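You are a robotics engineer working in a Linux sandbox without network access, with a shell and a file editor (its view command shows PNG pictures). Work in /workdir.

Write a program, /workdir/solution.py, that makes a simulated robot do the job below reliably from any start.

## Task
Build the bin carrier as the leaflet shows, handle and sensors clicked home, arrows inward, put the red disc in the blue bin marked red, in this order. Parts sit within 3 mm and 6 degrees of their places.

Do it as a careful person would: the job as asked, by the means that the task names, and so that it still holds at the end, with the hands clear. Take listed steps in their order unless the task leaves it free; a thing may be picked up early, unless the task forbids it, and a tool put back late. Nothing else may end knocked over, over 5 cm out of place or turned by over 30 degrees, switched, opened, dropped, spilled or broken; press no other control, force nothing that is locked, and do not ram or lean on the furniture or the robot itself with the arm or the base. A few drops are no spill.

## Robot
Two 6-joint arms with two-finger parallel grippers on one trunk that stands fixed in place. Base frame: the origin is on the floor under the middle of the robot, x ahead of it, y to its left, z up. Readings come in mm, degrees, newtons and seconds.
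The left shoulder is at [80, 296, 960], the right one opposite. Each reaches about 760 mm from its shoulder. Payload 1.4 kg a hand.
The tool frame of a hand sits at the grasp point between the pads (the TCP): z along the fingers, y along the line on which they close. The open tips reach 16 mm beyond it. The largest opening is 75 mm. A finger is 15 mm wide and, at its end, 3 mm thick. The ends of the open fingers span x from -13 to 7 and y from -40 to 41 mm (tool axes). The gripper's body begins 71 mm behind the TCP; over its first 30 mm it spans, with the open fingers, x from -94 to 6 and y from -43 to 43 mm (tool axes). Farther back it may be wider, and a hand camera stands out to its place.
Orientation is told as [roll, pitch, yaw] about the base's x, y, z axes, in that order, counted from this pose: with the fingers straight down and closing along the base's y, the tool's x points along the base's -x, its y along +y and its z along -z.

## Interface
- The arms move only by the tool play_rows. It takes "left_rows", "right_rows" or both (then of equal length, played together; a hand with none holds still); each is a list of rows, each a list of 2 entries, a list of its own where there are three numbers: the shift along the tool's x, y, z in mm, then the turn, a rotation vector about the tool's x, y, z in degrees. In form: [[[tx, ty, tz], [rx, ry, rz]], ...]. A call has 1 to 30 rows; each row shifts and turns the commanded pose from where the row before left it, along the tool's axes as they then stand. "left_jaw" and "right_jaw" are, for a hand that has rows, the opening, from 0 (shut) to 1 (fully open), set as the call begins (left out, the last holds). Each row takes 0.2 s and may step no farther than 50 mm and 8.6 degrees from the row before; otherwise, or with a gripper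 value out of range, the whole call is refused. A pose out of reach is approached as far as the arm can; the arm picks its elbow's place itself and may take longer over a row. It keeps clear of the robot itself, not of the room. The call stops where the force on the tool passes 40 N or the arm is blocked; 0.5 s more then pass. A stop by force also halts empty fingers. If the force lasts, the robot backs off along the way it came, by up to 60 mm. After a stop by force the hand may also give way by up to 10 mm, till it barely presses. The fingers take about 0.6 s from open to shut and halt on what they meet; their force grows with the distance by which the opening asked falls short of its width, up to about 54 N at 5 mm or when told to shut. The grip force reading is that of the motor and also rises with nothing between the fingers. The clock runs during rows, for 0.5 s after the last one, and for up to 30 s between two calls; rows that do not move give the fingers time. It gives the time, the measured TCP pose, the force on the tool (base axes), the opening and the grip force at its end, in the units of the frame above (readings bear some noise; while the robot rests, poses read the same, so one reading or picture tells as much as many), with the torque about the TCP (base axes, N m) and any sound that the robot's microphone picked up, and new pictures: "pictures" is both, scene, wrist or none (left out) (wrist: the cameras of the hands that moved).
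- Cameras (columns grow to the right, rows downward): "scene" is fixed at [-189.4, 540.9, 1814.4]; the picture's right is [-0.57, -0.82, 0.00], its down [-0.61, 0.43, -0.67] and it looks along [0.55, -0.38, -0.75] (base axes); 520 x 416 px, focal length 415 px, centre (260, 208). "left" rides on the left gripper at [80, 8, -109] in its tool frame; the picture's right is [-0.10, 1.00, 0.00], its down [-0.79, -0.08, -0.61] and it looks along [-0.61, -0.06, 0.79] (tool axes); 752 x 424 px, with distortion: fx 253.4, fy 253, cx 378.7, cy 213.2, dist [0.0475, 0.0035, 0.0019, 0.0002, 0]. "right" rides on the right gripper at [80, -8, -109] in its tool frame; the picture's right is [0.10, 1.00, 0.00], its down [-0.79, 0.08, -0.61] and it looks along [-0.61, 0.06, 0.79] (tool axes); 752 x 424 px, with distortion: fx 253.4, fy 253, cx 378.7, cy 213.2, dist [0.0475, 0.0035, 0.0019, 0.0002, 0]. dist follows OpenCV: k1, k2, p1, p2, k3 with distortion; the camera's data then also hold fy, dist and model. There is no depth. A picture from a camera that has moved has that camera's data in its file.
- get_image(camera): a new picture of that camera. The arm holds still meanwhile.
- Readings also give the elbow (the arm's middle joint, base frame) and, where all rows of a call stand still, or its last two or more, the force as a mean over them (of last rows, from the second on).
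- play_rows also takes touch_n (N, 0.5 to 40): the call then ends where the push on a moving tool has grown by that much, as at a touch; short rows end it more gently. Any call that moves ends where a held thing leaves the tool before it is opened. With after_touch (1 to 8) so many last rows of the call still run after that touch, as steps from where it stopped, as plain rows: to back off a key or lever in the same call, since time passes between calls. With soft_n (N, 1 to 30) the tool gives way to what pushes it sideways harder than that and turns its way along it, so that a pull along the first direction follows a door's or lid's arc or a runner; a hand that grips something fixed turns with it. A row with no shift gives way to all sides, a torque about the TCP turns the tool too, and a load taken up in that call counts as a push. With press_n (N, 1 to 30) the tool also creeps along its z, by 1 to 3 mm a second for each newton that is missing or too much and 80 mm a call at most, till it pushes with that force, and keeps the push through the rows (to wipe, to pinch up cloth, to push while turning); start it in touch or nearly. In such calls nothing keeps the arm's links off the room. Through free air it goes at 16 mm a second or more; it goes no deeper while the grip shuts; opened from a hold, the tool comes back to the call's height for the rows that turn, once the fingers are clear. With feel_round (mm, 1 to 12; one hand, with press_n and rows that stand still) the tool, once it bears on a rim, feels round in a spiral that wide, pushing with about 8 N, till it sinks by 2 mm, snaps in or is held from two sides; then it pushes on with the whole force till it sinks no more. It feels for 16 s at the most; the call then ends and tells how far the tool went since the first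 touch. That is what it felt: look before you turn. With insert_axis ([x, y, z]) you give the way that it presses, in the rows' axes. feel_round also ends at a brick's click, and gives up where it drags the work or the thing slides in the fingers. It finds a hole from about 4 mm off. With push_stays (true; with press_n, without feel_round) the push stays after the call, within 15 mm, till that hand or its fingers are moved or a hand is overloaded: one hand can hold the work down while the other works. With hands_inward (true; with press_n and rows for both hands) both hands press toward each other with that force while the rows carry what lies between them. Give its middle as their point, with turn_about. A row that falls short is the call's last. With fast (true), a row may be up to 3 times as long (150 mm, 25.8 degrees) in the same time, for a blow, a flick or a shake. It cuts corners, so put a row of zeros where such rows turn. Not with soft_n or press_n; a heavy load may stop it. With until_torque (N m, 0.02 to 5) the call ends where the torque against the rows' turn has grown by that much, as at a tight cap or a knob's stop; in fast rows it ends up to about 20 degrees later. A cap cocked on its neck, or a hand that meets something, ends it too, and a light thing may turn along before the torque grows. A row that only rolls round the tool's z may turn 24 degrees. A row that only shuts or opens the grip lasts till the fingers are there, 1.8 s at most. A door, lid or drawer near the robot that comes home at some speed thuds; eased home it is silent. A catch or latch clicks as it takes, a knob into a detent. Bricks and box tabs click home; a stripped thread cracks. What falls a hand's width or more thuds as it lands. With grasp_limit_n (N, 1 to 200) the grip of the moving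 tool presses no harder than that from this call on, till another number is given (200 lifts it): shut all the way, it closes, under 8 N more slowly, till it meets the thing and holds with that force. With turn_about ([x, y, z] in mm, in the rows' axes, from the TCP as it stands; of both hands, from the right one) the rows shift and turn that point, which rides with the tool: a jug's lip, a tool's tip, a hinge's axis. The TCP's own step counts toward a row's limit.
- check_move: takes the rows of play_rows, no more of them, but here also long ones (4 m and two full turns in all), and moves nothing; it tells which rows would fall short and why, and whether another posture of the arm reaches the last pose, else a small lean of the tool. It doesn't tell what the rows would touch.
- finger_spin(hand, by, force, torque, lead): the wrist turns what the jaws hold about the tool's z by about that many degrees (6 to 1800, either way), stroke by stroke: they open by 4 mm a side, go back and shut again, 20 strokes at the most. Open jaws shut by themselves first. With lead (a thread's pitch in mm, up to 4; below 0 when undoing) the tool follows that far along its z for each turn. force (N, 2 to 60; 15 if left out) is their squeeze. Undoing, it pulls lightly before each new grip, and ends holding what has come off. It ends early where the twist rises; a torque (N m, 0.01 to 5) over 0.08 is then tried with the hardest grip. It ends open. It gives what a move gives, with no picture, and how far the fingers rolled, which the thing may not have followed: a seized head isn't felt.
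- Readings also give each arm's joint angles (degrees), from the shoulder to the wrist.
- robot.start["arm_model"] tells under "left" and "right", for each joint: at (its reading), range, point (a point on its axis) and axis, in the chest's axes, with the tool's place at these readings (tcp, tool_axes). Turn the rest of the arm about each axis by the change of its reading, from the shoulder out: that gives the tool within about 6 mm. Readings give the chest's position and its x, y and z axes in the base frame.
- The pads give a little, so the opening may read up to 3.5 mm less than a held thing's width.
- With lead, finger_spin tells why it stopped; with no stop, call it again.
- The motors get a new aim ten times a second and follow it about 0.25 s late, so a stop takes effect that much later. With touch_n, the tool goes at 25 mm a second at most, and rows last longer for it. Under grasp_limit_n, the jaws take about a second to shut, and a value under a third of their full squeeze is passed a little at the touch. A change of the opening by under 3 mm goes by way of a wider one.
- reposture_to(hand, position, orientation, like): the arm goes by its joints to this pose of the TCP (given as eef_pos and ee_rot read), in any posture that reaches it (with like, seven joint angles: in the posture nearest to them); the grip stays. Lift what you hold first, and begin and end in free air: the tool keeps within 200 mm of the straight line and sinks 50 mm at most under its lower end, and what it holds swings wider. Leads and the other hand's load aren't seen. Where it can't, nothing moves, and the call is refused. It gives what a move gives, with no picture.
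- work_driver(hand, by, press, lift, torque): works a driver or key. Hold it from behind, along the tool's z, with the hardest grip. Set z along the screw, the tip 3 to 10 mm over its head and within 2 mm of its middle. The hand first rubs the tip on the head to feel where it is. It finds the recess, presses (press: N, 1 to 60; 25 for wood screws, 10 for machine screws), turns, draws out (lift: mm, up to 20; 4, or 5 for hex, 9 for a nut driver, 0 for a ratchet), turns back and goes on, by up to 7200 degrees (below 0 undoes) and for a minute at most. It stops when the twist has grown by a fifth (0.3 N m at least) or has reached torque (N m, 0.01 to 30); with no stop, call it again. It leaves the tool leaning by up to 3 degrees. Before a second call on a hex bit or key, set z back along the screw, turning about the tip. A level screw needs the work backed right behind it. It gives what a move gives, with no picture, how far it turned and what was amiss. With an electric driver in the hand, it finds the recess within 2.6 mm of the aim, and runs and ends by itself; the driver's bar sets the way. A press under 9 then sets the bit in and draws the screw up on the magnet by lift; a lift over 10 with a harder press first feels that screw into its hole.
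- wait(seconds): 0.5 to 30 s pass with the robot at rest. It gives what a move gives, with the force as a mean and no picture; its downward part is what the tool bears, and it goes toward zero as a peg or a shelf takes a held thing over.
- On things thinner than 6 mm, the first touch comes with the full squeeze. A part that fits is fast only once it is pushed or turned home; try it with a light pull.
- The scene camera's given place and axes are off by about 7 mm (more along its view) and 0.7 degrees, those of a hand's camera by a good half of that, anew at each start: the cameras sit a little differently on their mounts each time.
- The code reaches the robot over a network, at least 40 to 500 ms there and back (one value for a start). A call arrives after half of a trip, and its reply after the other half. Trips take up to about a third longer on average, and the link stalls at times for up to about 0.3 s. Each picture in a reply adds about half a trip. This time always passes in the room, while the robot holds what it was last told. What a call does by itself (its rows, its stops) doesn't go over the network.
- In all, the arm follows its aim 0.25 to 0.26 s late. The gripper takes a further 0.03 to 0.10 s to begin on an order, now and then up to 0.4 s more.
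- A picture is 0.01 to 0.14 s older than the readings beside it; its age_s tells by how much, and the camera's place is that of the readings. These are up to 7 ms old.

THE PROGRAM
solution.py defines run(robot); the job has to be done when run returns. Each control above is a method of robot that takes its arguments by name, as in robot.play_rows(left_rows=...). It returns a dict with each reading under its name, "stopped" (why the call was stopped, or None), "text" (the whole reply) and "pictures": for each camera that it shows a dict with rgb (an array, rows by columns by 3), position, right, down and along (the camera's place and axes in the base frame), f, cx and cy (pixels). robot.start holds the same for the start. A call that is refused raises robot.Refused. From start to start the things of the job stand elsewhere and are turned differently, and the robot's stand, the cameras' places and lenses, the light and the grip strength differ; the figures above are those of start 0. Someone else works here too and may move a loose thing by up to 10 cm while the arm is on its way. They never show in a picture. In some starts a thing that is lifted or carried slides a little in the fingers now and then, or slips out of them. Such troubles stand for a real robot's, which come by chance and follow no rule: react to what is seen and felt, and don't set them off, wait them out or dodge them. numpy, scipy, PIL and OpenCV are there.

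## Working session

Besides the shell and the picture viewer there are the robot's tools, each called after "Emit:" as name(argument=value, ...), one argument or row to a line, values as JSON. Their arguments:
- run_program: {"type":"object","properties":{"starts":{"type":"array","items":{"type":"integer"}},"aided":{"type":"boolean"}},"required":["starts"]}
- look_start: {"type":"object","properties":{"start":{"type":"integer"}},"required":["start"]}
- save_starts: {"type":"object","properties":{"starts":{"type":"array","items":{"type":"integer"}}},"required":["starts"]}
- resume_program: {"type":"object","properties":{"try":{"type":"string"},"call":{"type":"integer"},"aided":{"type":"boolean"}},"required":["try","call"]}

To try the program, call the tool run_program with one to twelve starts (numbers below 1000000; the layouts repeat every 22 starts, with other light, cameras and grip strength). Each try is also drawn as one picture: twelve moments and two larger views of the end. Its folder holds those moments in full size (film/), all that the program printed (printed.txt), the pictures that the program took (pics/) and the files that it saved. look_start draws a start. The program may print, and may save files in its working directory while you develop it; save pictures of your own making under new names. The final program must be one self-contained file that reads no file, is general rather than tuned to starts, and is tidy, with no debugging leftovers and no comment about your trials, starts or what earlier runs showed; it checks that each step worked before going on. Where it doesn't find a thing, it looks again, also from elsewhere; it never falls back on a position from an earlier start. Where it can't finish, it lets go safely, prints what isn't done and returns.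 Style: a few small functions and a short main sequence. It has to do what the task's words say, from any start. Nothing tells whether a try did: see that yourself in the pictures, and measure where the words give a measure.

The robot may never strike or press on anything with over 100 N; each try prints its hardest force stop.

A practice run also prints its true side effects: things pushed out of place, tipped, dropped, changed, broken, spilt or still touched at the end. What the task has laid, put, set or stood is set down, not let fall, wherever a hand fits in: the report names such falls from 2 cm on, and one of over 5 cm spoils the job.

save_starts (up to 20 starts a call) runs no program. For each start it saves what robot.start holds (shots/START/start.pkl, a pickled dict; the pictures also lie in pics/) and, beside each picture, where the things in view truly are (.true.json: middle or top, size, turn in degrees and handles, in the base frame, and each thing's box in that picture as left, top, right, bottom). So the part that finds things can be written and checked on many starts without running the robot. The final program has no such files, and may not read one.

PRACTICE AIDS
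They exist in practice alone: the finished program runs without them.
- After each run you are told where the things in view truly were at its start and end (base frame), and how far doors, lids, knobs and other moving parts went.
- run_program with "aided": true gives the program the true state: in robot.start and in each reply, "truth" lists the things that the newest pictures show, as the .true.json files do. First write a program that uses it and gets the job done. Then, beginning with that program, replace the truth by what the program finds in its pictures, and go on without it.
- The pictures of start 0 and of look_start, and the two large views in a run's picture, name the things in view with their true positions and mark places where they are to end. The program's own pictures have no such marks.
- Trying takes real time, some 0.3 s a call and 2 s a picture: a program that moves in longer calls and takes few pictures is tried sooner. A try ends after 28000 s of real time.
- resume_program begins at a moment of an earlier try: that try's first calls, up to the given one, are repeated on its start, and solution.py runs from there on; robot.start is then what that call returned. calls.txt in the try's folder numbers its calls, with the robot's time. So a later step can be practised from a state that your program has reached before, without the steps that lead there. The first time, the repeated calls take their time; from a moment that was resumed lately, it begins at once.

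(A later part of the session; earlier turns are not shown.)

Emit:
run_program(
  starts=[34,2002,2003,2004,2005,2006,2007,2008,2009,2010,2011,2012],
  aided=false,
)

```text
start 34: the simulator could not run this start; take another

start 2002: the program ran to its end; ended at 895 s after 512 calls; force stops 0; side effects: none; picture: runs/034_start2002/film.png
truly, at the start (base frame, mm): carrier plate middle [512.0, -5.0, 876.0], turned -90.0 degrees; bin guide middle [407.0, -293.0, 866.0], turned -88.0 degrees; bin guide middle [409.0, -345.0, 866.0], turned -88.0 degrees; bin guide middle [411.0, -397.0, 866.0], turned -88.0 degrees; bin guide middle [413.0, -449.0, 866.0], turned -88.0 degrees; splash shield middle [552.0, 432.0, 906.0], turned -90.0 degrees; carrier bin middle [434.0, 569.0, 895.0], turned -90.0 degrees; carrier bin middle [435.0, 432.0, 895.0], turned -90.0 degrees; carrier bin middle [435.0, 295.0, 895.0], turned -90.0 degrees; bin sensor middle [415.0, -506.0, 865.0], turned -88.0 degrees; bin sensor middle [461.0, -505.0, 865.0], turned -88.0 degrees; pull handle middle [419.0, -626.0, 876.0], turned 2.0 degrees; red disc middle [417.0, -570.0, 890.0], turned 92.0 degrees; guide parts tray middle [413.0, -458.0, 869.0], turned -88.0 degrees; bin kit tray middle [465.0, 432.0, 866.0], turned -90.0 degrees; top machine drawer middle [429.0, -545.0, 692.0], slid to 0.0 (shut 0.0, open 360.0)
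truly, at the end (base frame, mm): carrier plate middle [387.0, -6.0, 876.0], turned -90.0 degrees; bin guide middle [397.0, 180.0, 872.0], turned -90.0 degrees; bin guide middle [397.0, 55.0, 872.0], turned -90.0 degrees; bin guide middle [397.0, -69.0, 872.0], turned -90.0 degrees; bin guide middle [397.0, -193.0, 872.0], turned -90.0 degrees; splash shield middle [475.0, -7.0, 912.0], turned 90.0 degrees; carrier bin middle [398.0, 118.0, 901.0], turned -89.0 degrees; carrier bin middle [398.0, -7.0, 901.0], turned -89.0 degrees; carrier bin middle [398.0, -131.0, 901.0], turned -90.0 degrees; bin sensor middle [320.0, 117.0, 871.0], turned -88.0 degrees; bin sensor middle [320.0, -7.0, 871.0], turned -89.0 degrees; bin sensor middle [320.0, -131.0, 871.0], turned -90.0 degrees; pull handle middle [296.0, -7.0, 882.0], turned 90.0 degrees; red disc middle [398.0, 118.0, 867.0], turned -135.0 degrees; blue bin marked red top [405.0, 118.0, 865.0], turned -89.0 degrees; guide parts tray middle [413.0, -458.0, 869.0], turned -88.0 degrees
truly, parts that move: top machine drawer slides from 0 (shut) to 360 (open) mm: 0 at the start, 0 to 0 on the way, 0 at the end; second cupboard door turns from 0 (shut) to 110 (open) degrees: 0 at the start, 0 to 0 on the way, 0 at the end; bin drawer slides from 0 (shut) to 170 (open) mm: 0 at the start, 0 to 0 on the way, 0 at the end

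start 2003: the program ran to its end; ended at 894 s after 520 calls; force stops 0; side effects: none; picture: runs/034_start2003/film.png
truly, at the start (base frame, mm): carrier plate middle [531.0, -15.0, 876.0], turned -86.0 degrees; bin guide middle [411.0, -286.0, 866.0], turned -95.0 degrees; bin guide middle [407.0, -338.0, 866.0], turned -95.0 degrees; bin guide middle [403.0, -390.0, 866.0], turned -95.0 degrees; bin guide middle [399.0, -442.0, 866.0], turned -95.0 degrees; splash shield middle [569.0, 417.0, 906.0], turned -92.0 degrees; carrier bin middle [456.0, 558.0, 895.0], turned -92.0 degrees; carrier bin middle [451.0, 421.0, 895.0], turned -92.0 degrees; carrier bin middle [447.0, 284.0, 895.0], turned -92.0 degrees; bin sensor middle [348.0, -495.0, 865.0], turned -95.0 degrees; bin sensor middle [394.0, -499.0, 865.0], turned -95.0 degrees; bin sensor middle [440.0, -502.0, 865.0], turned -95.0 degrees; pull handle middle [385.0, -618.0, 876.0], turned -5.0 degrees; red disc middle [389.0, -563.0, 890.0], turned 85.0 degrees; blue bin marked red top [464.0, 558.0, 859.0], turned -92.0 degrees; guide parts tray middle [398.0, -451.0, 869.0], turned -95.0 degrees
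truly, at the end (base frame, mm): carrier plate middle [407.0, -15.0, 876.0], turned -90.0 degrees; bin guide middle [416.0, 171.0, 872.0], turned -90.0 degrees; bin guide middle [416.0, 46.0, 872.0], turned -90.0 degrees; bin guide middle [417.0, -77.0, 872.0], turned -90.0 degrees; bin guide middle [417.0, -202.0, 872.0], turned -90.0 degrees; splash shield middle [495.0, -16.0, 912.0], turned 90.0 degrees; carrier bin middle [418.0, 107.0, 901.0], turned -90.0 degrees; carrier bin middle [416.0, -15.0, 901.0], turned -90.0 degrees; carrier bin middle [418.0, -140.0, 901.0], turned -89.0 degrees; bin sensor middle [339.0, 109.0, 871.0], turned -89.0 degrees; bin sensor middle [340.0, -15.0, 871.0], turned -90.0 degrees; bin sensor middle [340.0, -139.0, 871.0], turned -90.0 degrees; pull handle middle [316.0, -15.0, 882.0], turned 90.0 degrees; red disc middle [417.0, 108.0, 867.0], turned 169.0 degrees; blue bin marked red top [425.0, 107.0, 865.0], turned -90.0 degrees; guide parts tray middle [398.0, -450.0, 869.0], turned -95.0 degrees
Trying the guide again: the guide is not where it was

start 2004: the program ran to its end; ended at 777 s after 494 calls; force stops 0; side effects: none; picture: runs/034_start2004/film.png
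truly, at the start (base frame, mm): carrier plate middle [538.0, -13.0, 876.0], turned -94.0 degrees; bin guide middle [415.0, -278.0, 866.0], turned -93.0 degrees; bin guide middle [413.0, -329.0, 866.0], turned -93.0 degrees; bin guide middle [410.0, -381.0, 866.0], turned -93.0 degrees; bin guide middle [408.0, -433.0, 866.0], turned -93.0 degrees; splash shield middle [557.0, 440.0, 906.0], turned -84.0 degrees; carrier bin middle [426.0, 564.0, 895.0], turned -84.0 degrees; carrier bin middle [440.0, 427.0, 895.0], turned -84.0 degrees; carrier bin middle [454.0, 291.0, 895.0], turned -84.0 degrees; bin sensor middle [359.0, -488.0, 865.0], turned -93.0 degrees; bin sensor middle [451.0, -493.0, 865.0], turned -93.0 degrees; pull handle middle [399.0, -610.0, 876.0], turned -3.0 degrees; red disc middle [402.0, -554.0, 890.0], turned 87.0 degrees; blue bin marked red top [434.0, 564.0, 859.0], turned -84.0 degrees; guide parts tray middle [407.0, -442.0, 869.0], turned -93.0 degrees; bin kit tray middle [471.0, 430.0, 866.0], turned -84.0 degrees
truly, at the end (base frame, mm): carrier plate middle [393.0, -13.0, 876.0], turned -90.0 degrees; bin guide middle [402.0, 174.0, 872.0], turned -89.0 degrees; bin guide middle [403.0, 49.0, 872.0], turned -90.0 degrees; bin guide middle [403.0, -75.0, 872.0], turned -89.0 degrees; bin guide middle [404.0, -199.0, 872.0], turned -89.0 degrees; splash shield middle [481.0, -13.0, 912.0], turned 90.0 degrees; carrier bin middle [404.0, 110.0, 901.0], turned -90.0 degrees; carrier bin middle [403.0, -12.0, 901.0], turned -89.0 degrees; carrier bin middle [404.0, -136.0, 901.0], turned -89.0 degrees; bin sensor middle [325.0, 111.0, 871.0], turned -89.0 degrees; bin sensor middle [326.0, -13.0, 871.0], turned -89.0 degrees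; bin sensor middle [327.0, -137.0, 871.0], turned -88.0 degrees; pull handle middle [302.0, -13.0, 882.0], turned 90.0 degrees; red disc middle [402.0, 109.0, 867.0], turned -170.0 degrees; blue bin marked red top [412.0, 110.0, 865.0], turned -90.0 degrees; guide parts tray middle [407.0, -442.0, 869.0], turned -93.0 degrees
truly, parts that move: top machine drawer slides from 0 (shut) to 360 (open) mm: 0 at the start, 0 to 0 on the way, 0 at the end; bin drawer slides from 0 (shut) to 170 (open) mm: 0 at the start, 0 to 0 on the way, 0 at the end; second cupboard door turns from 0 (shut) to 110 (open) degrees: 0 at the start, 0 to 0 on the way, 0 at the end; lower machine drawer slides from 0 (shut) to 360 (open) mm: 0 at the start, 0 to 0 on the way, 0 at the end

start 2005: the program ran to its end; ended at 767 s after 486 calls; force stops 0; side effects: none; picture: runs/034_start2005/film.png
truly, at the start (base frame, mm): carrier plate middle [483.0, -11.0, 876.0], turned -97.0 degrees; bin guide middle [385.0, -274.0, 866.0], turned -89.0 degrees; bin guide middle [386.0, -326.0, 866.0], turned -89.0 degrees; bin guide middle [387.0, -378.0, 866.0], turned -89.0 degrees; bin guide middle [387.0, -430.0, 866.0], turned -89.0 degrees; splash shield middle [557.0, 435.0, 906.0], turned -89.0 degrees; carrier bin middle [438.0, 571.0, 895.0], turned -89.0 degrees; carrier bin middle [439.0, 434.0, 895.0], turned -89.0 degrees; carrier bin middle [440.0, 297.0, 895.0], turned -89.0 degrees; bin sensor middle [342.0, -487.0, 865.0], turned -89.0 degrees; bin sensor middle [388.0, -487.0, 865.0], turned -89.0 degrees; bin sensor middle [434.0, -486.0, 865.0], turned -89.0 degrees; pull handle middle [390.0, -607.0, 876.0], turned 1.0 degrees; red disc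 middle [389.0, -551.0, 890.0], turned 91.0 degrees; guide parts tray middle [387.0, -439.0, 869.0], turned -89.0 degrees; bin kit tray middle [470.0, 434.0, 866.0], turned -89.0 degrees
truly, at the end (base frame, mm): carrier plate middle [387.0, -11.0, 876.0], turned -90.0 degrees; bin guide middle [396.0, 175.0, 872.0], turned -90.0 degrees; bin guide middle [397.0, 51.0, 872.0], turned -90.0 degrees; bin guide middle [397.0, -73.0, 872.0], turned -90.0 degrees; bin guide middle [397.0, -197.0, 872.0], turned -90.0 degrees; splash shield middle [474.0, -12.0, 912.0], turned 90.0 degrees; carrier bin middle [398.0, 113.0, 901.0], turned -90.0 degrees; carrier bin middle [397.0, -11.0, 901.0], turned -90.0 degrees; carrier bin middle [397.0, -135.0, 901.0], turned -90.0 degrees; bin sensor middle [320.0, -135.0, 871.0], turned -89.0 degrees; bin sensor middle [320.0, 113.0, 871.0], turned -89.0 degrees; bin sensor middle [320.0, -11.0, 871.0], turned -89.0 degrees; pull handle middle [296.0, -11.0, 882.0], turned 90.0 degrees; red disc middle [397.0, 115.0, 867.0], turned -168.0 degrees; blue bin marked red top [406.0, 113.0, 865.0], turned -90.0 degrees; guide parts tray middle [387.0, -439.0, 869.0], turned -89.0 degrees
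truly, parts that move: top machine drawer slides from 0 (shut) to 360 (open) mm: 0 at the start, 0 to 0 on the way, 0 at the end; second cupboard door turns from 0 (shut) to 110 (open) degrees: 0 at the start, 0 to 0 on the way, 0 at the end; bin drawer slides from 0 (shut) to 170 (open) mm: 0 at the start, 0 to 0 on the way, 0 at the end

start 2006: the program ran to its end; ended at 923 s after 485 calls; force stops 0; side effects: none; picture: runs/034_start2006/film.png
truly, at the start (base frame, mm): carrier plate middle [523.0, -13.0, 876.0], turned -86.0 degrees; bin guide middle [389.0, -282.0, 866.0], turned -91.0 degrees; bin guide middle [388.0, -334.0, 866.0], turned -91.0 degrees; bin guide middle [387.0, -386.0, 866.0], turned -91.0 degrees; bin guide middle [386.0, -438.0, 866.0], turned -91.0 degrees; splash shield middle [567.0, 441.0, 906.0], turned -85.0 degrees; carrier bin middle [437.0, 567.0, 895.0], turned -85.0 degrees; carrier bin middle [450.0, 430.0, 895.0], turned -85.0 degrees; carrier bin middle [462.0, 294.0, 895.0], turned -85.0 degrees; bin sensor middle [340.0, -495.0, 865.0], turned -91.0 degrees; bin sensor middle [386.0, -495.0, 865.0], turned -91.0 degrees; bin sensor middle [432.0, -496.0, 865.0], turned -91.0 degrees; pull handle middle [384.0, -615.0, 876.0], turned -1.0 degrees; red disc middle [385.0, -559.0, 890.0], turned 89.0 degrees; blue bin marked red top [445.0, 567.0, 859.0], turned -85.0 degrees; guide parts tray middle [386.0, -447.0, 869.0], turned -91.0 degrees
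truly, at the end (base frame, mm): carrier plate middle [391.0, -12.0, 876.0], turned -90.0 degrees; bin guide middle [400.0, 174.0, 872.0], turned -90.0 degrees; bin guide middle [400.0, 50.0, 872.0], turned -90.0 degrees; bin guide middle [401.0, -75.0, 872.0], turned -90.0 degrees; bin guide middle [402.0, -198.0, 872.0], turned -89.0 degrees; splash shield middle [478.0, -12.0, 912.0], turned 90.0 degrees; carrier bin middle [416.0, 567.0, 895.0], turned -85.0 degrees; carrier bin middle [428.0, 430.0, 895.0], turned -85.0 degrees; carrier bin middle [440.0, 294.0, 895.0], turned -85.0 degrees; bin sensor middle [323.0, 111.0, 871.0], turned -89.0 degrees; bin sensor middle [324.0, -13.0, 871.0], turned -90.0 degrees; bin sensor middle [324.0, -137.0, 871.0], turned -89.0 degrees; pull handle middle [384.0, -615.0, 876.0], turned -1.0 degrees; red disc middle [385.0, -559.0, 890.0], turned 89.0 degrees; guide parts tray middle [386.0, -447.0, 869.0], turned -91.0 degrees; bin kit tray middle [458.0, 433.0, 866.0], turned -85.0 degrees
Trying the guide again: the handle has been moved
Trying the guide again: stopped in row 1 (right hand): the held thing left the tool; the commanded pose is now the measured one
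Trying the handle again: no way to get at the handle
Trying the handle again: no way to get at the handle
Trying the handle again: the fingers missed the handle
Trying the handle again: no way to get at the handle
Trying the handle again: the fingers missed the handle
Trying the handle again: the fingers missed the handle
Trying the handle again: the fingers missed the handle
Trying the handle again: the fingers missed the handle
Trying the handle again: the fingers missed the handle
Trying the handle again: the fingers missed the handle
Stopped: the handle could not be put in its place. Not done: handle, green bin, white bin, red bin, disc

start 2007: the program ran to its end; ended at 759 s after 480 calls; force stops 0; side effects: none; picture: runs/034_start2007/film.png
truly, at the start (base frame, mm): carrier plate middle [491.0, -26.0, 876.0], turned -90.0 degrees; bin guide middle [397.0, -301.0, 866.0], turned -89.0 degrees; bin guide middle [398.0, -353.0, 866.0], turned -89.0 degrees; bin guide middle [398.0, -405.0, 866.0], turned -89.0 degrees; bin guide middle [399.0, -457.0, 866.0], turned -89.0 degrees; splash shield middle [547.0, 434.0, 906.0], turned -92.0 degrees; carrier bin middle [434.0, 575.0, 895.0], turned -92.0 degrees; carrier bin middle [430.0, 438.0, 895.0], turned -92.0 degrees; carrier bin middle [425.0, 301.0, 895.0], turned -92.0 degrees; bin sensor middle [354.0, -514.0, 865.0], turned -89.0 degrees; bin sensor middle [400.0, -514.0, 865.0], turned -89.0 degrees; bin sensor middle [446.0, -513.0, 865.0], turned -89.0 degrees; pull handle middle [402.0, -634.0, 876.0], turned 1.0 degrees; red disc middle [401.0, -578.0, 890.0], turned 91.0 degrees; guide parts tray middle [399.0, -466.0, 869.0], turned -89.0 degrees; bin kit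 tray middle [460.0, 437.0, 866.0], turned -92.0 degrees
truly, at the end (base frame, mm): carrier plate middle [391.0, -20.0, 876.0], turned -90.0 degrees; bin guide middle [401.0, 166.0, 872.0], turned -90.0 degrees; bin guide middle [400.0, 42.0, 872.0], turned -90.0 degrees; bin guide middle [400.0, -82.0, 872.0], turned -90.0 degrees; bin guide middle [400.0, -206.0, 872.0], turned -90.0 degrees; splash shield middle [478.0, -21.0, 912.0], turned 90.0 degrees; carrier bin middle [400.0, 104.0, 901.0], turned -89.0 degrees; carrier bin middle [401.0, -19.0, 901.0], turned -90.0 degrees; carrier bin middle [401.0, -143.0, 901.0], turned -90.0 degrees; bin sensor middle [323.0, -20.0, 871.0], turned -90.0 degrees; bin sensor middle [324.0, 104.0, 871.0], turned -89.0 degrees; bin sensor middle [323.0, -144.0, 871.0], turned -90.0 degrees; pull handle middle [300.0, -20.0, 882.0], turned 90.0 degrees; red disc middle [402.0, 108.0, 867.0], turned -151.0 degrees; blue bin marked red top [407.0, 105.0, 865.0], turned -89.0 degrees; guide parts tray middle [399.0, -466.0, 869.0], turned -89.0 degrees
truly, parts that move: second cupboard door turns from 0 (shut) to 110 (open) degrees: 0 at the start, 0 to 0 on the way, 0 at the end; top machine drawer slides from 0 (shut) to 360 (open) mm: 0 at the start, 0 to 0 on the way, 0 at the end

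start 2008: the program ran to its end; ended at 784 s after 477 calls; force stops 0; side effects: none; picture: runs/034_start2008/film.png
truly, at the start (base frame, mm): carrier plate middle [457.0, -19.0, 876.0], turned -86.0 degrees; bin guide middle [392.0, -278.0, 866.0], turned -90.0 degrees; bin guide middle [391.0, -330.0, 866.0], turned -90.0 degrees; bin guide middle [391.0, -382.0, 866.0], turned -90.0 degrees; bin guide middle [391.0, -434.0, 866.0], turned -90.0 degrees; splash shield middle [585.0, 416.0, 906.0], turned -89.0 degrees; carrier bin middle [464.0, 550.0, 895.0], turned -89.0 degrees; carrier bin middle [467.0, 413.0, 895.0], turned -89.0 degrees; carrier bin middle [470.0, 276.0, 895.0], turned -89.0 degrees; bin sensor middle [345.0, -491.0, 865.0], turned -90.0 degrees; bin sensor middle [391.0, -491.0, 865.0], turned -90.0 degrees; bin sensor middle [437.0, -491.0, 865.0], turned -90.0 degrees; pull handle middle [391.0, -611.0, 876.0], turned 0.0 degrees; red disc middle [391.0, -555.0, 890.0], turned 90.0 degrees; blue bin marked red top [471.0, 550.0, 859.0], turned -89.0 degrees; guide parts tray middle [391.0, -443.0, 869.0], turned -90.0 degrees
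truly, at the end (base frame, mm): carrier plate middle [403.0, -15.0, 876.0], turned -89.0 degrees; bin guide middle [411.0, 172.0, 872.0], turned -90.0 degrees; bin guide middle [413.0, 48.0, 872.0], turned -89.0 degrees; bin guide middle [414.0, -77.0, 872.0], turned -89.0 degrees; bin guide middle [416.0, -201.0, 872.0], turned -89.0 degrees; splash shield middle [492.0, -15.0, 912.0], turned 91.0 degrees; carrier bin middle [412.0, 109.0, 901.0], turned -90.0 degrees; carrier bin middle [414.0, -14.0, 901.0], turned -89.0 degrees; carrier bin middle [416.0, -139.0, 901.0], turned -89.0 degrees; bin sensor middle [338.0, -140.0, 871.0], turned -89.0 degrees; bin sensor middle [335.0, 108.0, 871.0], turned -89.0 degrees; bin sensor middle [337.0, -16.0, 871.0], turned -89.0 degrees; pull handle middle [312.0, -16.0, 882.0], turned 91.0 degrees; red disc middle [414.0, 111.0, 867.0], turned 178.0 degrees; blue bin marked red top [420.0, 109.0, 865.0], turned -90.0 degrees; guide parts tray middle [391.0, -443.0, 869.0], turned -90.0 degrees
truly, parts that move: second cupboard door turns from 0 (shut) to 110 (open) degrees: 0 at the start, 0 to 0 on the way, 0 at the end; top machine drawer slides from 0 (shut) to 360 (open) mm: 0 at the start, 0 to 0 on the way, 0 at the end
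Trying the green bin again: the white bin has been moved

start 2009: the program ran to its end; ended at 732 s after 463 calls; force stops 0; side effects: none; picture: runs/034_start2009/film.png
truly, at the start (base frame, mm): carrier plate middle [535.0, -16.0, 876.0], turned -92.0 degrees; bin guide middle [413.0, -283.0, 866.0], turned -96.0 degrees; bin guide middle [408.0, -335.0, 866.0], turned -96.0 degrees; bin guide middle [403.0, -386.0, 866.0], turned -96.0 degrees; bin guide middle [398.0, -438.0, 866.0], turned -96.0 degrees; splash shield middle [562.0, 436.0, 906.0], turned -90.0 degrees; carrier bin middle [444.0, 574.0, 895.0], turned -90.0 degrees; carrier bin middle [444.0, 437.0, 895.0], turned -90.0 degrees; carrier bin middle [443.0, 300.0, 895.0], turned -90.0 degrees; bin sensor middle [347.0, -490.0, 865.0], turned -96.0 degrees; bin sensor middle [393.0, -495.0, 865.0], turned -96.0 degrees; bin sensor middle [438.0, -499.0, 865.0], turned -96.0 degrees; pull handle middle [381.0, -614.0, 876.0], turned -6.0 degrees; red disc middle [386.0, -559.0, 890.0], turned 84.0 degrees; blue bin marked red top [452.0, 574.0, 859.0], turned -90.0 degrees; guide parts tray middle [397.0, -447.0, 869.0], turned -96.0 degrees
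truly, at the end (base frame, mm): carrier plate middle [404.0, -14.0, 876.0], turned -92.0 degrees; bin guide middle [420.0, 172.0, 872.0], turned -92.0 degrees; bin guide middle [416.0, 48.0, 872.0], turned -92.0 degrees; bin guide middle [412.0, -77.0, 872.0], turned -92.0 degrees; bin guide middle [408.0, -200.0, 872.0], turned -92.0 degrees; splash shield middle [492.0, -18.0, 912.0], turned 88.0 degrees; carrier bin middle [418.0, 109.0, 901.0], turned -91.0 degrees; carrier bin middle [413.0, -15.0, 901.0], turned -92.0 degrees; carrier bin middle [410.0, -138.0, 901.0], turned -92.0 degrees; bin sensor middle [341.0, 112.0, 871.0], turned -91.0 degrees; bin sensor middle [337.0, -12.0, 871.0], turned -92.0 degrees; bin sensor middle [333.0, -136.0, 871.0], turned -92.0 degrees; pull handle middle [313.0, -11.0, 882.0], turned 89.0 degrees; red disc middle [414.0, 112.0, 867.0], turned -174.0 degrees; blue bin marked red top [425.0, 109.0, 865.0], turned -91.0 degrees; guide parts tray middle [397.0, -447.0, 869.0], turned -96.0 degrees

start 2010: the program ran to its end; ended at 821 s after 481 calls; force stops 0; side effects: none; picture: runs/034_start2010/film.png
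truly, at the start (base frame, mm): carrier plate middle [456.0, 1.0, 876.0], turned -89.0 degrees; bin guide middle [407.0, -267.0, 866.0], turned -88.0 degrees; bin guide middle [409.0, -319.0, 866.0], turned -88.0 degrees; bin guide middle [411.0, -371.0, 866.0], turned -88.0 degrees; bin guide middle [413.0, -423.0, 866.0], turned -88.0 degrees; splash shield middle [553.0, 435.0, 906.0], turned -87.0 degrees; carrier bin middle [427.0, 566.0, 895.0], turned -87.0 degrees; carrier bin middle [435.0, 429.0, 895.0], turned -87.0 degrees; carrier bin middle [443.0, 292.0, 895.0], turned -87.0 degrees; bin sensor middle [461.0, -478.0, 865.0], turned -88.0 degrees; pull handle middle [420.0, -600.0, 876.0], turned 2.0 degrees; red disc middle [418.0, -544.0, 890.0], turned 92.0 degrees; guide parts tray middle [413.0, -432.0, 869.0], turned -88.0 degrees; top machine drawer middle [429.0, -545.0, 692.0], slid to 0.0 (shut 0.0, open 360.0); bin kit tray middle [465.0, 430.0, 866.0], turned -87.0 degrees; carrier leaflet middle [612.0, -468.0, 983.0], turned -89.0 degrees
truly, at the end (base frame, mm): carrier plate middle [406.0, -5.0, 876.0], turned -89.0 degrees; bin guide middle [414.0, 181.0, 872.0], turned -89.0 degrees; bin guide middle [415.0, 57.0, 872.0], turned -89.0 degrees; bin guide middle [417.0, -67.0, 872.0], turned -89.0 degrees; bin guide middle [419.0, -191.0, 872.0], turned -89.0 degrees; splash shield middle [494.0, -4.0, 912.0], turned 91.0 degrees; carrier bin middle [416.0, 118.0, 901.0], turned -89.0 degrees; carrier bin middle [417.0, -5.0, 901.0], turned -89.0 degrees; carrier bin middle [419.0, -129.0, 901.0], turned -89.0 degrees; bin sensor middle [341.0, -130.0, 871.0], turned -89.0 degrees; bin sensor middle [338.0, 118.0, 871.0], turned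 -89.0 degrees; bin sensor middle [339.0, -6.0, 871.0], turned -89.0 degrees; pull handle middle [315.0, -6.0, 882.0], turned 91.0 degrees; red disc middle [417.0, 119.0, 867.0], turned 178.0 degrees; blue bin marked red top [424.0, 118.0, 865.0], turned -89.0 degrees; guide parts tray middle [413.0, -432.0, 869.0], turned -88.0 degrees
truly, parts that move: top machine drawer slides from 0 (shut) to 360 (open) mm: 0 at the start, 0 to 0 on the way, 0 at the end; bin drawer slides from 0 (shut) to 170 (open) mm: 0 at the start, 0 to 0 on the way, 0 at the end; second cupboard door turns from 0 (shut) to 110 (open) degrees: 0 at the start, 0 to 0 on the way, 0 at the end; lower machine drawer slides from 0 (shut) to 360 (open) mm: 0 at the start, 0 to 0 on the way, 0 at the end
Trying the guide again: the guide is not where it was

start 2011: the program ran to its end; ended at 804 s after 494 calls; force stops 0; side effects: none; picture: runs/034_start2011/film.png
truly, at the start (base frame, mm): carrier plate middle [524.0, -6.0, 876.0], turned -92.0 degrees; bin guide middle [416.0, -290.0, 866.0], turned -91.0 degrees; bin guide middle [416.0, -342.0, 866.0], turned -91.0 degrees; bin guide middle [415.0, -394.0, 866.0], turned -91.0 degrees; bin guide middle [414.0, -446.0, 866.0], turned -91.0 degrees; splash shield middle [563.0, 417.0, 906.0], turned -90.0 degrees; carrier bin middle [447.0, 555.0, 895.0], turned -90.0 degrees; carrier bin middle [446.0, 418.0, 895.0], turned -90.0 degrees; carrier bin middle [445.0, 281.0, 895.0], turned -90.0 degrees; bin sensor middle [367.0, -502.0, 865.0], turned -91.0 degrees; bin sensor middle [413.0, -503.0, 865.0], turned -91.0 degrees; bin sensor middle [459.0, -504.0, 865.0], turned -91.0 degrees; pull handle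 middle [411.0, -623.0, 876.0], turned -1.0 degrees; red disc middle [412.0, -567.0, 890.0], turned 89.0 degrees; blue bin marked red top [454.0, 555.0, 859.0], turned -90.0 degrees; guide parts tray middle [414.0, -455.0, 869.0], turned -91.0 degrees
truly, at the end (base frame, mm): carrier plate middle [403.0, -7.0, 876.0], turned -90.0 degrees; bin guide middle [413.0, 179.0, 872.0], turned -90.0 degrees; bin guide middle [413.0, 55.0, 872.0], turned -90.0 degrees; bin guide middle [413.0, -69.0, 872.0], turned -90.0 degrees; bin guide middle [412.0, -193.0, 872.0], turned -90.0 degrees; splash shield middle [491.0, -7.0, 912.0], turned 90.0 degrees; carrier bin middle [413.0, 117.0, 901.0], turned -90.0 degrees; carrier bin middle [413.0, -6.0, 901.0], turned -90.0 degrees; carrier bin middle [414.0, -130.0, 901.0], turned -90.0 degrees; bin sensor middle [336.0, 117.0, 871.0], turned -90.0 degrees; bin sensor middle [336.0, -7.0, 871.0], turned -90.0 degrees; bin sensor middle [336.0, -131.0, 871.0], turned -89.0 degrees; pull handle middle [312.0, -7.0, 882.0], turned 90.0 degrees; red disc middle [412.0, 117.0, 867.0], turned 172.0 degrees; blue bin marked red top [420.0, 117.0, 865.0], turned -90.0 degrees; guide parts tray middle [414.0, -455.0, 869.0], turned -91.0 degrees

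start 2012: the simulator could not run this start; take another
```

```bash
cd /workdir && ls && ls dev src && wc -l src/* && cat src/72_find*
```

```text
__pycache__
dev
pics
runs
shots
show.py
solution.py
src
start0
dev:
L.sh
S.sh
ba0.py
binP.pkl
binV.pkl
cal.pkl
cal2.pkl
cals.py
crop.py
drop.py
drop2.py
e.py
e1.py
e2.py
e3.py
e4.py
e5.py
e6.py
e7.py
e8.py
e9.py
ed.py
fake.py
kin.py
lib0.py
log.py
mk.sh
mont.py
moves.py
r.py
slides.py
spots.py
src_v1
src_v10
src_v2
src_v3
src_v4
src_v5
src_v6
src_v7
src_v8
src_v9
state.py
state.sh
t0.py
t1.py
t10.py
t11.py
t12.py
t13.py
t14.py
t15.py
t16.py
t17.py
t18.py
t19.py
t2.py
t3.py
t4.py
t5.py
t6.py
t7.py
t8.py
t9.py
tools.py
tr.py
txt.py
v.py
x.py
y.py

src:
10_base.py
20_shape.py
30_models.py
35_parts.py
40_vision.py
45_search.py
50_kin.py
60_arm.py
70_bench.py
72_find.py
80_work.py
   76 src/10_base.py
  120 src/20_shape.py
   76 src/30_models.py
   71 src/35_parts.py
  139 src/40_vision.py
   43 src/45_search.py
   39 src/50_kin.py
  146 src/60_arm.py
  115 src/70_bench.py
  143 src/72_find.py
  371 src/80_work.py
 1339 total
# ---------------------------------------------------------------- finding things

BENCH_LEFT, BENCH_MIDDLE, BENCH_RIGHT = (420, 430), (495, -10), (410, -470)
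VIEWPOINTS = [(0, 0, 0), (10, -80, 0), (10, 80, 0), (-50, 0, 0), (-20, -130, 25), (-20, 130, -25), (60, 0, 0),
              (-100, 0, 0)]


def sight_plate(arm):
    """Looks at the plate from several poses; yields each reading, and the true pose over the plate."""
    found = []
    for x, y, z, lean, yaw in [(420, 150, 975, 10, 0), (400, 40, 960, 12, 0), (400, 110, 950, 8, -35)]:
        arm.move(tool(x, -arm.sign * y, z, lean, -arm.sign * yaw))
        view = arm.view()
        poses = found + candidates(view, PLATE.sign, frame(*BENCH_MIDDLE, DECK), 140, range(-20, 21, 2), 4)
        trials = [PLATE.at(pose, (10, 10, 10, 4, 4, 4)) for pose in poses]
        for trial, reach in itertools.product(trials, (24, 12)):
            fit([view], [trial], reach=reach)
        plate = max(trials, key=Body.score, default=PLATE)
        if plate.is_sure():
            found = [plate.pose]
            yield arm, arm.read, inv(plate.pose) @ view.pose
    arm.move(tool(270, -200 * arm.sign, 1000, 10))


def calibrate(bench):
    """Finds the plate, and from it how far each arm truly is from its readings."""
    def misfit(values):
        plate, errors = frame(*values[:2], DECK, yaw=values[2]), dict(zip(bench.arms, values[3:].reshape(2, 9)))
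        gaps = [np.concatenate(gap(arm.corrected(read, errors[arm]), plate @ hand)) / (1, 1, 1, .2, .2, .2)
                for arm, read, hand in sights]
        return np.concatenate(gaps + [error / (.5, .5, .5, 3, 3, 3, 8, 8, 8) for error in errors.values()])

    for needed in (5, 4, 2):
        sights = []
        for arm in bench.arms:
            bench.park(bench.other(arm))
            sights += sight_plate(arm)
        result = least_squares(misfit, np.r_[500, np.zeros(20)])
        if len(sights) >= needed and len({sight[0] for sight in sights}) == 2 and result.cost < 600 / needed:
            bench.right.errors, bench.left.errors = result.x[3:].reshape(2, 9)
            bench.plate = PLATE.at(frame(*result.x[:2], DECK, yaw=result.x[2]), RESTING)
            bench.parts.append(bench.plate)
            return
    raise Trouble("the plate was not found")


def dropped(view, body, level):
    """The body moved along the line of sight till it rests on a level."""
    ray = body.centre() - view.eye()[:3, 3]
    return body.at(nudged(body.pose, ray * (level - body.bottom()) / ray[2]), body.doubt)


def is_miscoloured(view, part):
    """Whether a sign that should be white shows another bin's colour."""
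    colour, height, patches = part.sign
    pixel = view.project(apply(part.pose, [[(*patches[0][0].mean(0), height)]]))
    return colour == "white" and any(lookup(colour_map(view, other), pixel) > 0.1 for other in ("red", "green"))


def spot(bench, view, kind, around, doubt):
    """The things of a kind that a picture shows near a point and that aren't known yet, the clearest first."""
    trials, known = [], list(bench.parts)
    turns = range(-90, 90, 6) if kind.radius < 70 else range(-42, 43, 3)
    shapes = [GUIDE, TOPPLED_GUIDE] if kind.name == GUIDE.name and doubt is ASKEW else [kind]
    levels = {kind.level, TRAY} if doubt is LEVEL else {kind.level, BENCH, TRAY, DECK}
    room = min(np.ptp(kind.corners, axis=0).min() / 2 - 4.5, 6)
    for pose in candidates(view, kind.sign, frame(*around, kind.level), 240, turns, 8):
        for shape, turn, level in itertools.product(shapes, {0, 180} - {*kind.twins[1:]}, levels):
            trials.append(dropped(view, shape.at(pose @ frame(yaw=turn), doubt), level))
    for trial in trials:
        for reach, trial.doubt in [(18, LEVEL), (8, doubt)]:
            fit([view], [trial], bench.parts, reach)
    for trial in sorted(filter(Body.is_plain, trials), key=Body.score, reverse=True):
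        centre = trial.centre()
        is_new = all(norm(centre - one.centre()) > 10 and one.distance([centre]) > room for one in known)
        if is_new and centre[0] < 620 and not is_miscoloured(view, trial):
            known.append(trial)
    return known[len(bench.parts):]


def survey(bench, kinds, around, doubt=LEVEL, first=0):
    """Finds a thing for each of the listed kinds, looking at a place from several sides if need be."""
    (x, y), missing = around, list(kinds)
    arm = bench.right if y < 0 else bench.left
    bench.park(bench.other(arm))
    for dx, dy, yaw in np.roll(VIEWPOINTS, -first, axis=0):
        bench.travel(arm, arm.reaching(tool(x + dx, y + dy, 985 + kinds[0].middle[2], 12, yaw)))
        view = bench.look(arm)
        for kind in dict.fromkeys(missing):
            for part in spot(bench, view, kind, around, doubt)[:missing.count(kind)]:
                if doubt is LEVEL:
                    part = kind.at(frame(*part.pose[:2, 3], kind.level, yaw=yaw_of(part.pose)), RESTING)
                bench.parts.append(part)
                missing.remove(kind)
        if not missing:
            return
    raise Trouble("not found: " + ", ".join(kind.name for kind in missing))


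def find_shield(bench):
    """The shield stands in its holders behind the bins, or else in the plate's slots."""
    x, y, _ = np.mean([part.centre() for part in bench.bins()], axis=0)
    for dx, dy, yaw in VIEWPOINTS[:4]:
        bench.travel(bench.left, tool(x + dx, y + dy, 1030, 20, yaw))
        view = bench.look(bench.left)
        poses = [part.pose @ frame(BIN_TO_SHIELD, BIN_PITCH * round((y - part.centre()[1]) / BIN_PITCH))
                 for part in bench.bins()]
        trials = [SHIELD.at(pose, (4, 6, .3, .1, .1, 1)) for pose in poses + [bench.plate.pose @ dict(STEPS)[SHIELD]]]
        for trial, reach in itertools.product(trials, (8, 4)):
            fit([view], [trial], bench.parts, reach)
        shield = max(trials, key=Body.score)
        if shield.score() > 22:
            bench.parts.append(shield.at(shield.pose, RESTING))
            return
    raise Trouble("not found: shield")


def find_again(bench, part, attempt=0):
    """Looks for a part that has been moved, or has fallen, near where it last was."""
    around = np.clip(part.centre()[:2], (330, -600), (480, 600))
    bench.parts.remove(part)
    try:
        if part.sign:
            survey(bench, [part], around, LEVEL if part is bench.plate else ASKEW, attempt)
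        else:
            find_shield(bench)
        vars(part).update(vars(bench.parts.pop()))
    finally:
        bench.parts.append(part)


def take_stock(bench):
    """Raises the hands, and finds the plate and all parts."""
    for arm in bench.arms:
        arm.move(tool(arm.pose[0, 3] - 25, arm.pose[1, 3], 1000, 8))
        arm.jaw(0)
    calibrate(bench)
    survey(bench, [GUIDE] * 4 + [SENSOR] * 3 + [DISC, HANDLE], BENCH_RIGHT)
    bench.parts.append(DISC_POST.at(bench.all(DISC)[0].pose, RESTING))
    survey(bench, [BINS[colour] for colour in ("red", "green", "white")], BENCH_LEFT)
    find_shield(bench)
```

```bash
cd /workdir && cat src/20_shape* && cat src/45_search*
```

```text
# ---------------------------------------------------------------- shapes

FIXED = (1e-3,) * 6
GREY = np.ones(3) / 3
COLOURS = {"red": (1, -.5, -.5), "green": (-1, 1, 0), "blue": (-.5, -.5, 1), "yellow": (.5, .5, -1),
           "white": GREY, "black": -GREY, "steel": (0, 0, 0)}


class Solid:
    """A convex piece of one colour, with sample points along its edges."""

    def __init__(self, corners, colour, step=3.0, hides=True, creases=False, on="steel"):
        self.corners = corners = np.array(corners, float)
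        self.style, hull = (colour, step, hides, creases, on), ConvexHull(corners)
        self.planes = np.unique(hull.equations.round(5), axis=0) if hides else np.zeros((0, 4))
        self.contrast = np.subtract(COLOURS[colour], COLOURS[on])
        rows = []
        for face, neighbours in enumerate(hull.neighbors if step else []):
            for k, other in enumerate(neighbours):
                one, two = hull.equations[[face, other], :3]
                a, b = corners[np.delete(hull.simplices[face], k)]
                if face < other and one @ two < 0.9999 and norm(b - a) > 0.5:
                    count = int(np.ceil(norm(b - a) / step))
                    rows += [np.r_[a + (b - a) * (i + .5) / count, unit(b - a), one, two, self.contrast,
                                   creases and one @ two < 0.3] for i in range(count)]
        self.samples = np.array(rows).reshape(-1, 16)

    def at(self, pose):
        return Solid(apply(pose, self.corners), *self.style)


class Body:
    """A shape at a pose; `doubt` is how far off the pose may be (x, y, z, and turns about them)."""

    def __init__(self, name, solids):
        self.name, self.pose, self.doubt = name, None, FIXED
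        self.support, self.seen, self.missed = 0.0, 0, 0
        self.shape(solids)

    def shape(self, solids):
        self.solids = solids
        self.samples = np.vstack([solid.samples for solid in solids])
        self.corners = np.vstack([solid.corners for solid in solids])
        points = np.vstack([np.r_[solid.corners, solid.samples[:, :3]] for solid in solids
                            if np.ptp(solid.corners[:, 2]) > 0.1])
        self.points = points[np.unique(points // 6, axis=0, return_index=True)[1]]
        self.middle = (self.corners.min(0) + self.corners.max(0)) / 2
        self.radius = norm(self.corners - self.middle, axis=1).max()

    def at(self, pose, doubt=FIXED):
        twin = copy.copy(self)
        twin.pose, twin.doubt = pose, doubt
        return twin

    def centre(self):
        return apply(self.pose, self.middle)

    def is_sure(self):
        """Whether the last fit found enough of the edges."""
        return self.seen > 25 and self.support > 0.57 - self.seen / 2500

    def is_plain(self):
        """Whether the last fit leaves no doubt of a thing that wasn't expected there."""
        return self.is_sure() and self.support > 0.78 - self.seen / 500

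    def is_gone(self):
        """Whether the last fit missed most of the edges that should show."""
        return not self.is_sure() and self.missed > max(self.seen, 25)

    def score(self):
        return self.seen * self.support

    def bottom(self):
        return apply(self.pose, self.corners)[:, 2].min()

    def distance(self, points):
        """How near some points come, told up to 30 mm; inside the body it is below 0."""
        points = apply(inv(self.pose), points)
        points = points[(np.abs(points - self.middle) < np.ptp(self.corners, axis=0) / 2 + 30).all(1)]
        hulls = [solid.planes for solid in self.solids if len(solid.planes) and len(points)]
        return min([30.0] + [(points @ planes[:, :3].T + planes[:, 3]).max(1).min() for planes in hulls])


def clearance(movers, obstacles):
    """The least distance between two groups of bodies, told up to 30 mm."""
    least = 30.0
    for one, other in itertools.product(movers, obstacles):
        if norm(one.centre() - other.centre()) < one.radius + other.radius + least:
            least = min(least, *(a.distance(apply(b.pose, b.points)) for a, b in [(one, other), (other, one)]))
    return least


def prism(outline, low, high):
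    return [(x, y, z) for x, y in outline for z in (low, high)]


def box(xs, ys, zs):
    return list(itertools.product(xs, ys, zs))


def circle(x, y, radius, count=12):
    angles = np.arange(count) * 2 * np.pi / count
    return np.c_[x + radius * np.cos(angles), y + radius * np.sin(angles)]


def rounded(half_x, half_y, radius, y=0):
    """The outline of a rectangle with round corners."""
    return [(sx * (half_x - radius + radius * np.cos(a)), y + sy * (half_y - radius + radius * np.sin(a)))
            for sx in (-1, 1) for sy in (-1, 1) for a in np.radians([0, 45, 90])]


def mark(outline, z, colour, on="steel", step=2.0):
    """A flat mark on a level face."""
    return Solid(prism(outline, z, z + 0.05), colour, step, hides=False, on=on)


def stripe(x, y, half_x=8, half_y=30):
    return np.array(list(itertools.product((x - half_x, x + half_x), (y - half_y, y + half_y))))


def colour_map(view, colour):
    """How much each pixel has of a colour; the hand and the picture's rim count as plain."""
    light = view.smooth.mean(2) + 20
    amount = np.maximum(view.smooth @ np.float32(COLOURS[colour]) / light - 0.25, 0)
    if colour in ("white", "black"):
        amount = np.log(light) * sum(COLOURS[colour])
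    free = view.valid.copy()
    for solid in view.hand:
        outline = cv2.convexHull(view.project(apply(view.pose, solid.corners)).astype(np.int32))
        cv2.fillConvexPoly(free, outline, 0)
    free = cv2.erode(free, np.ones((7, 7)))
    return ((amount - np.median(amount[free > 0])) * free).astype(np.float32)


def candidates(view, sign, around, span, turns, count):
    """The poses near `around` at which the picture, seen from above, best shows a part's flat sign."""
    colour, height, patches = sign
    amount, cell = colour_map(view, colour), 1.5
    corners = np.vstack([outline for outline, _ in patches])
    low = corners.min(0) - 8
    template = np.zeros(((corners.max(0) + 8 - low) / cell).astype(int)[::-1] + 1, np.float32)
    for outline, value in patches:
        cv2.fillConvexPoly(template, cv2.convexHull(np.int32(np.round((outline - low) / cell))), value)
    template = cv2.GaussianBlur(template - template.mean(), (0, 0), 1)
    size = np.array(template.shape[::-1]) + int(2 * span / cell)
    peaks = []
    for turn in turns:
        pose = around @ frame(yaw=turn)
        plane = inv(view.eye()) @ pose @ frame(*(low - span), height)
        above = cv2.warpPerspective(amount, view.lens @ (plane[:3, [0, 1, 3]] * (cell, cell, 1)), size,
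                                    flags=cv2.WARP_INVERSE_MAP | cv2.INTER_LINEAR)
        match = np.maximum(cv2.matchTemplate(above, template, cv2.TM_CCORR), 0)
        match = np.sqrt(match) * np.maximum(cv2.matchTemplate(above, template, cv2.TM_CCOEFF_NORMED), 0)
        for row, column in np.argwhere((match == cv2.dilate(match, np.ones((9, 9)))) & (match > 0.3 * match.max())):
            peaks.append((match[row, column], pose, column * cell - span, row * cell - span))
    poses = []
    for _, pose, x, y in sorted(peaks, key=lambda peak: -peak[0])[:40 * count]:
        pose = pose @ frame(x, y)
        if all(norm(pose[:3, 3] - other[:3, 3]) > 12 for other in poses):
            poses.append(pose)
    return poses[:count]
```

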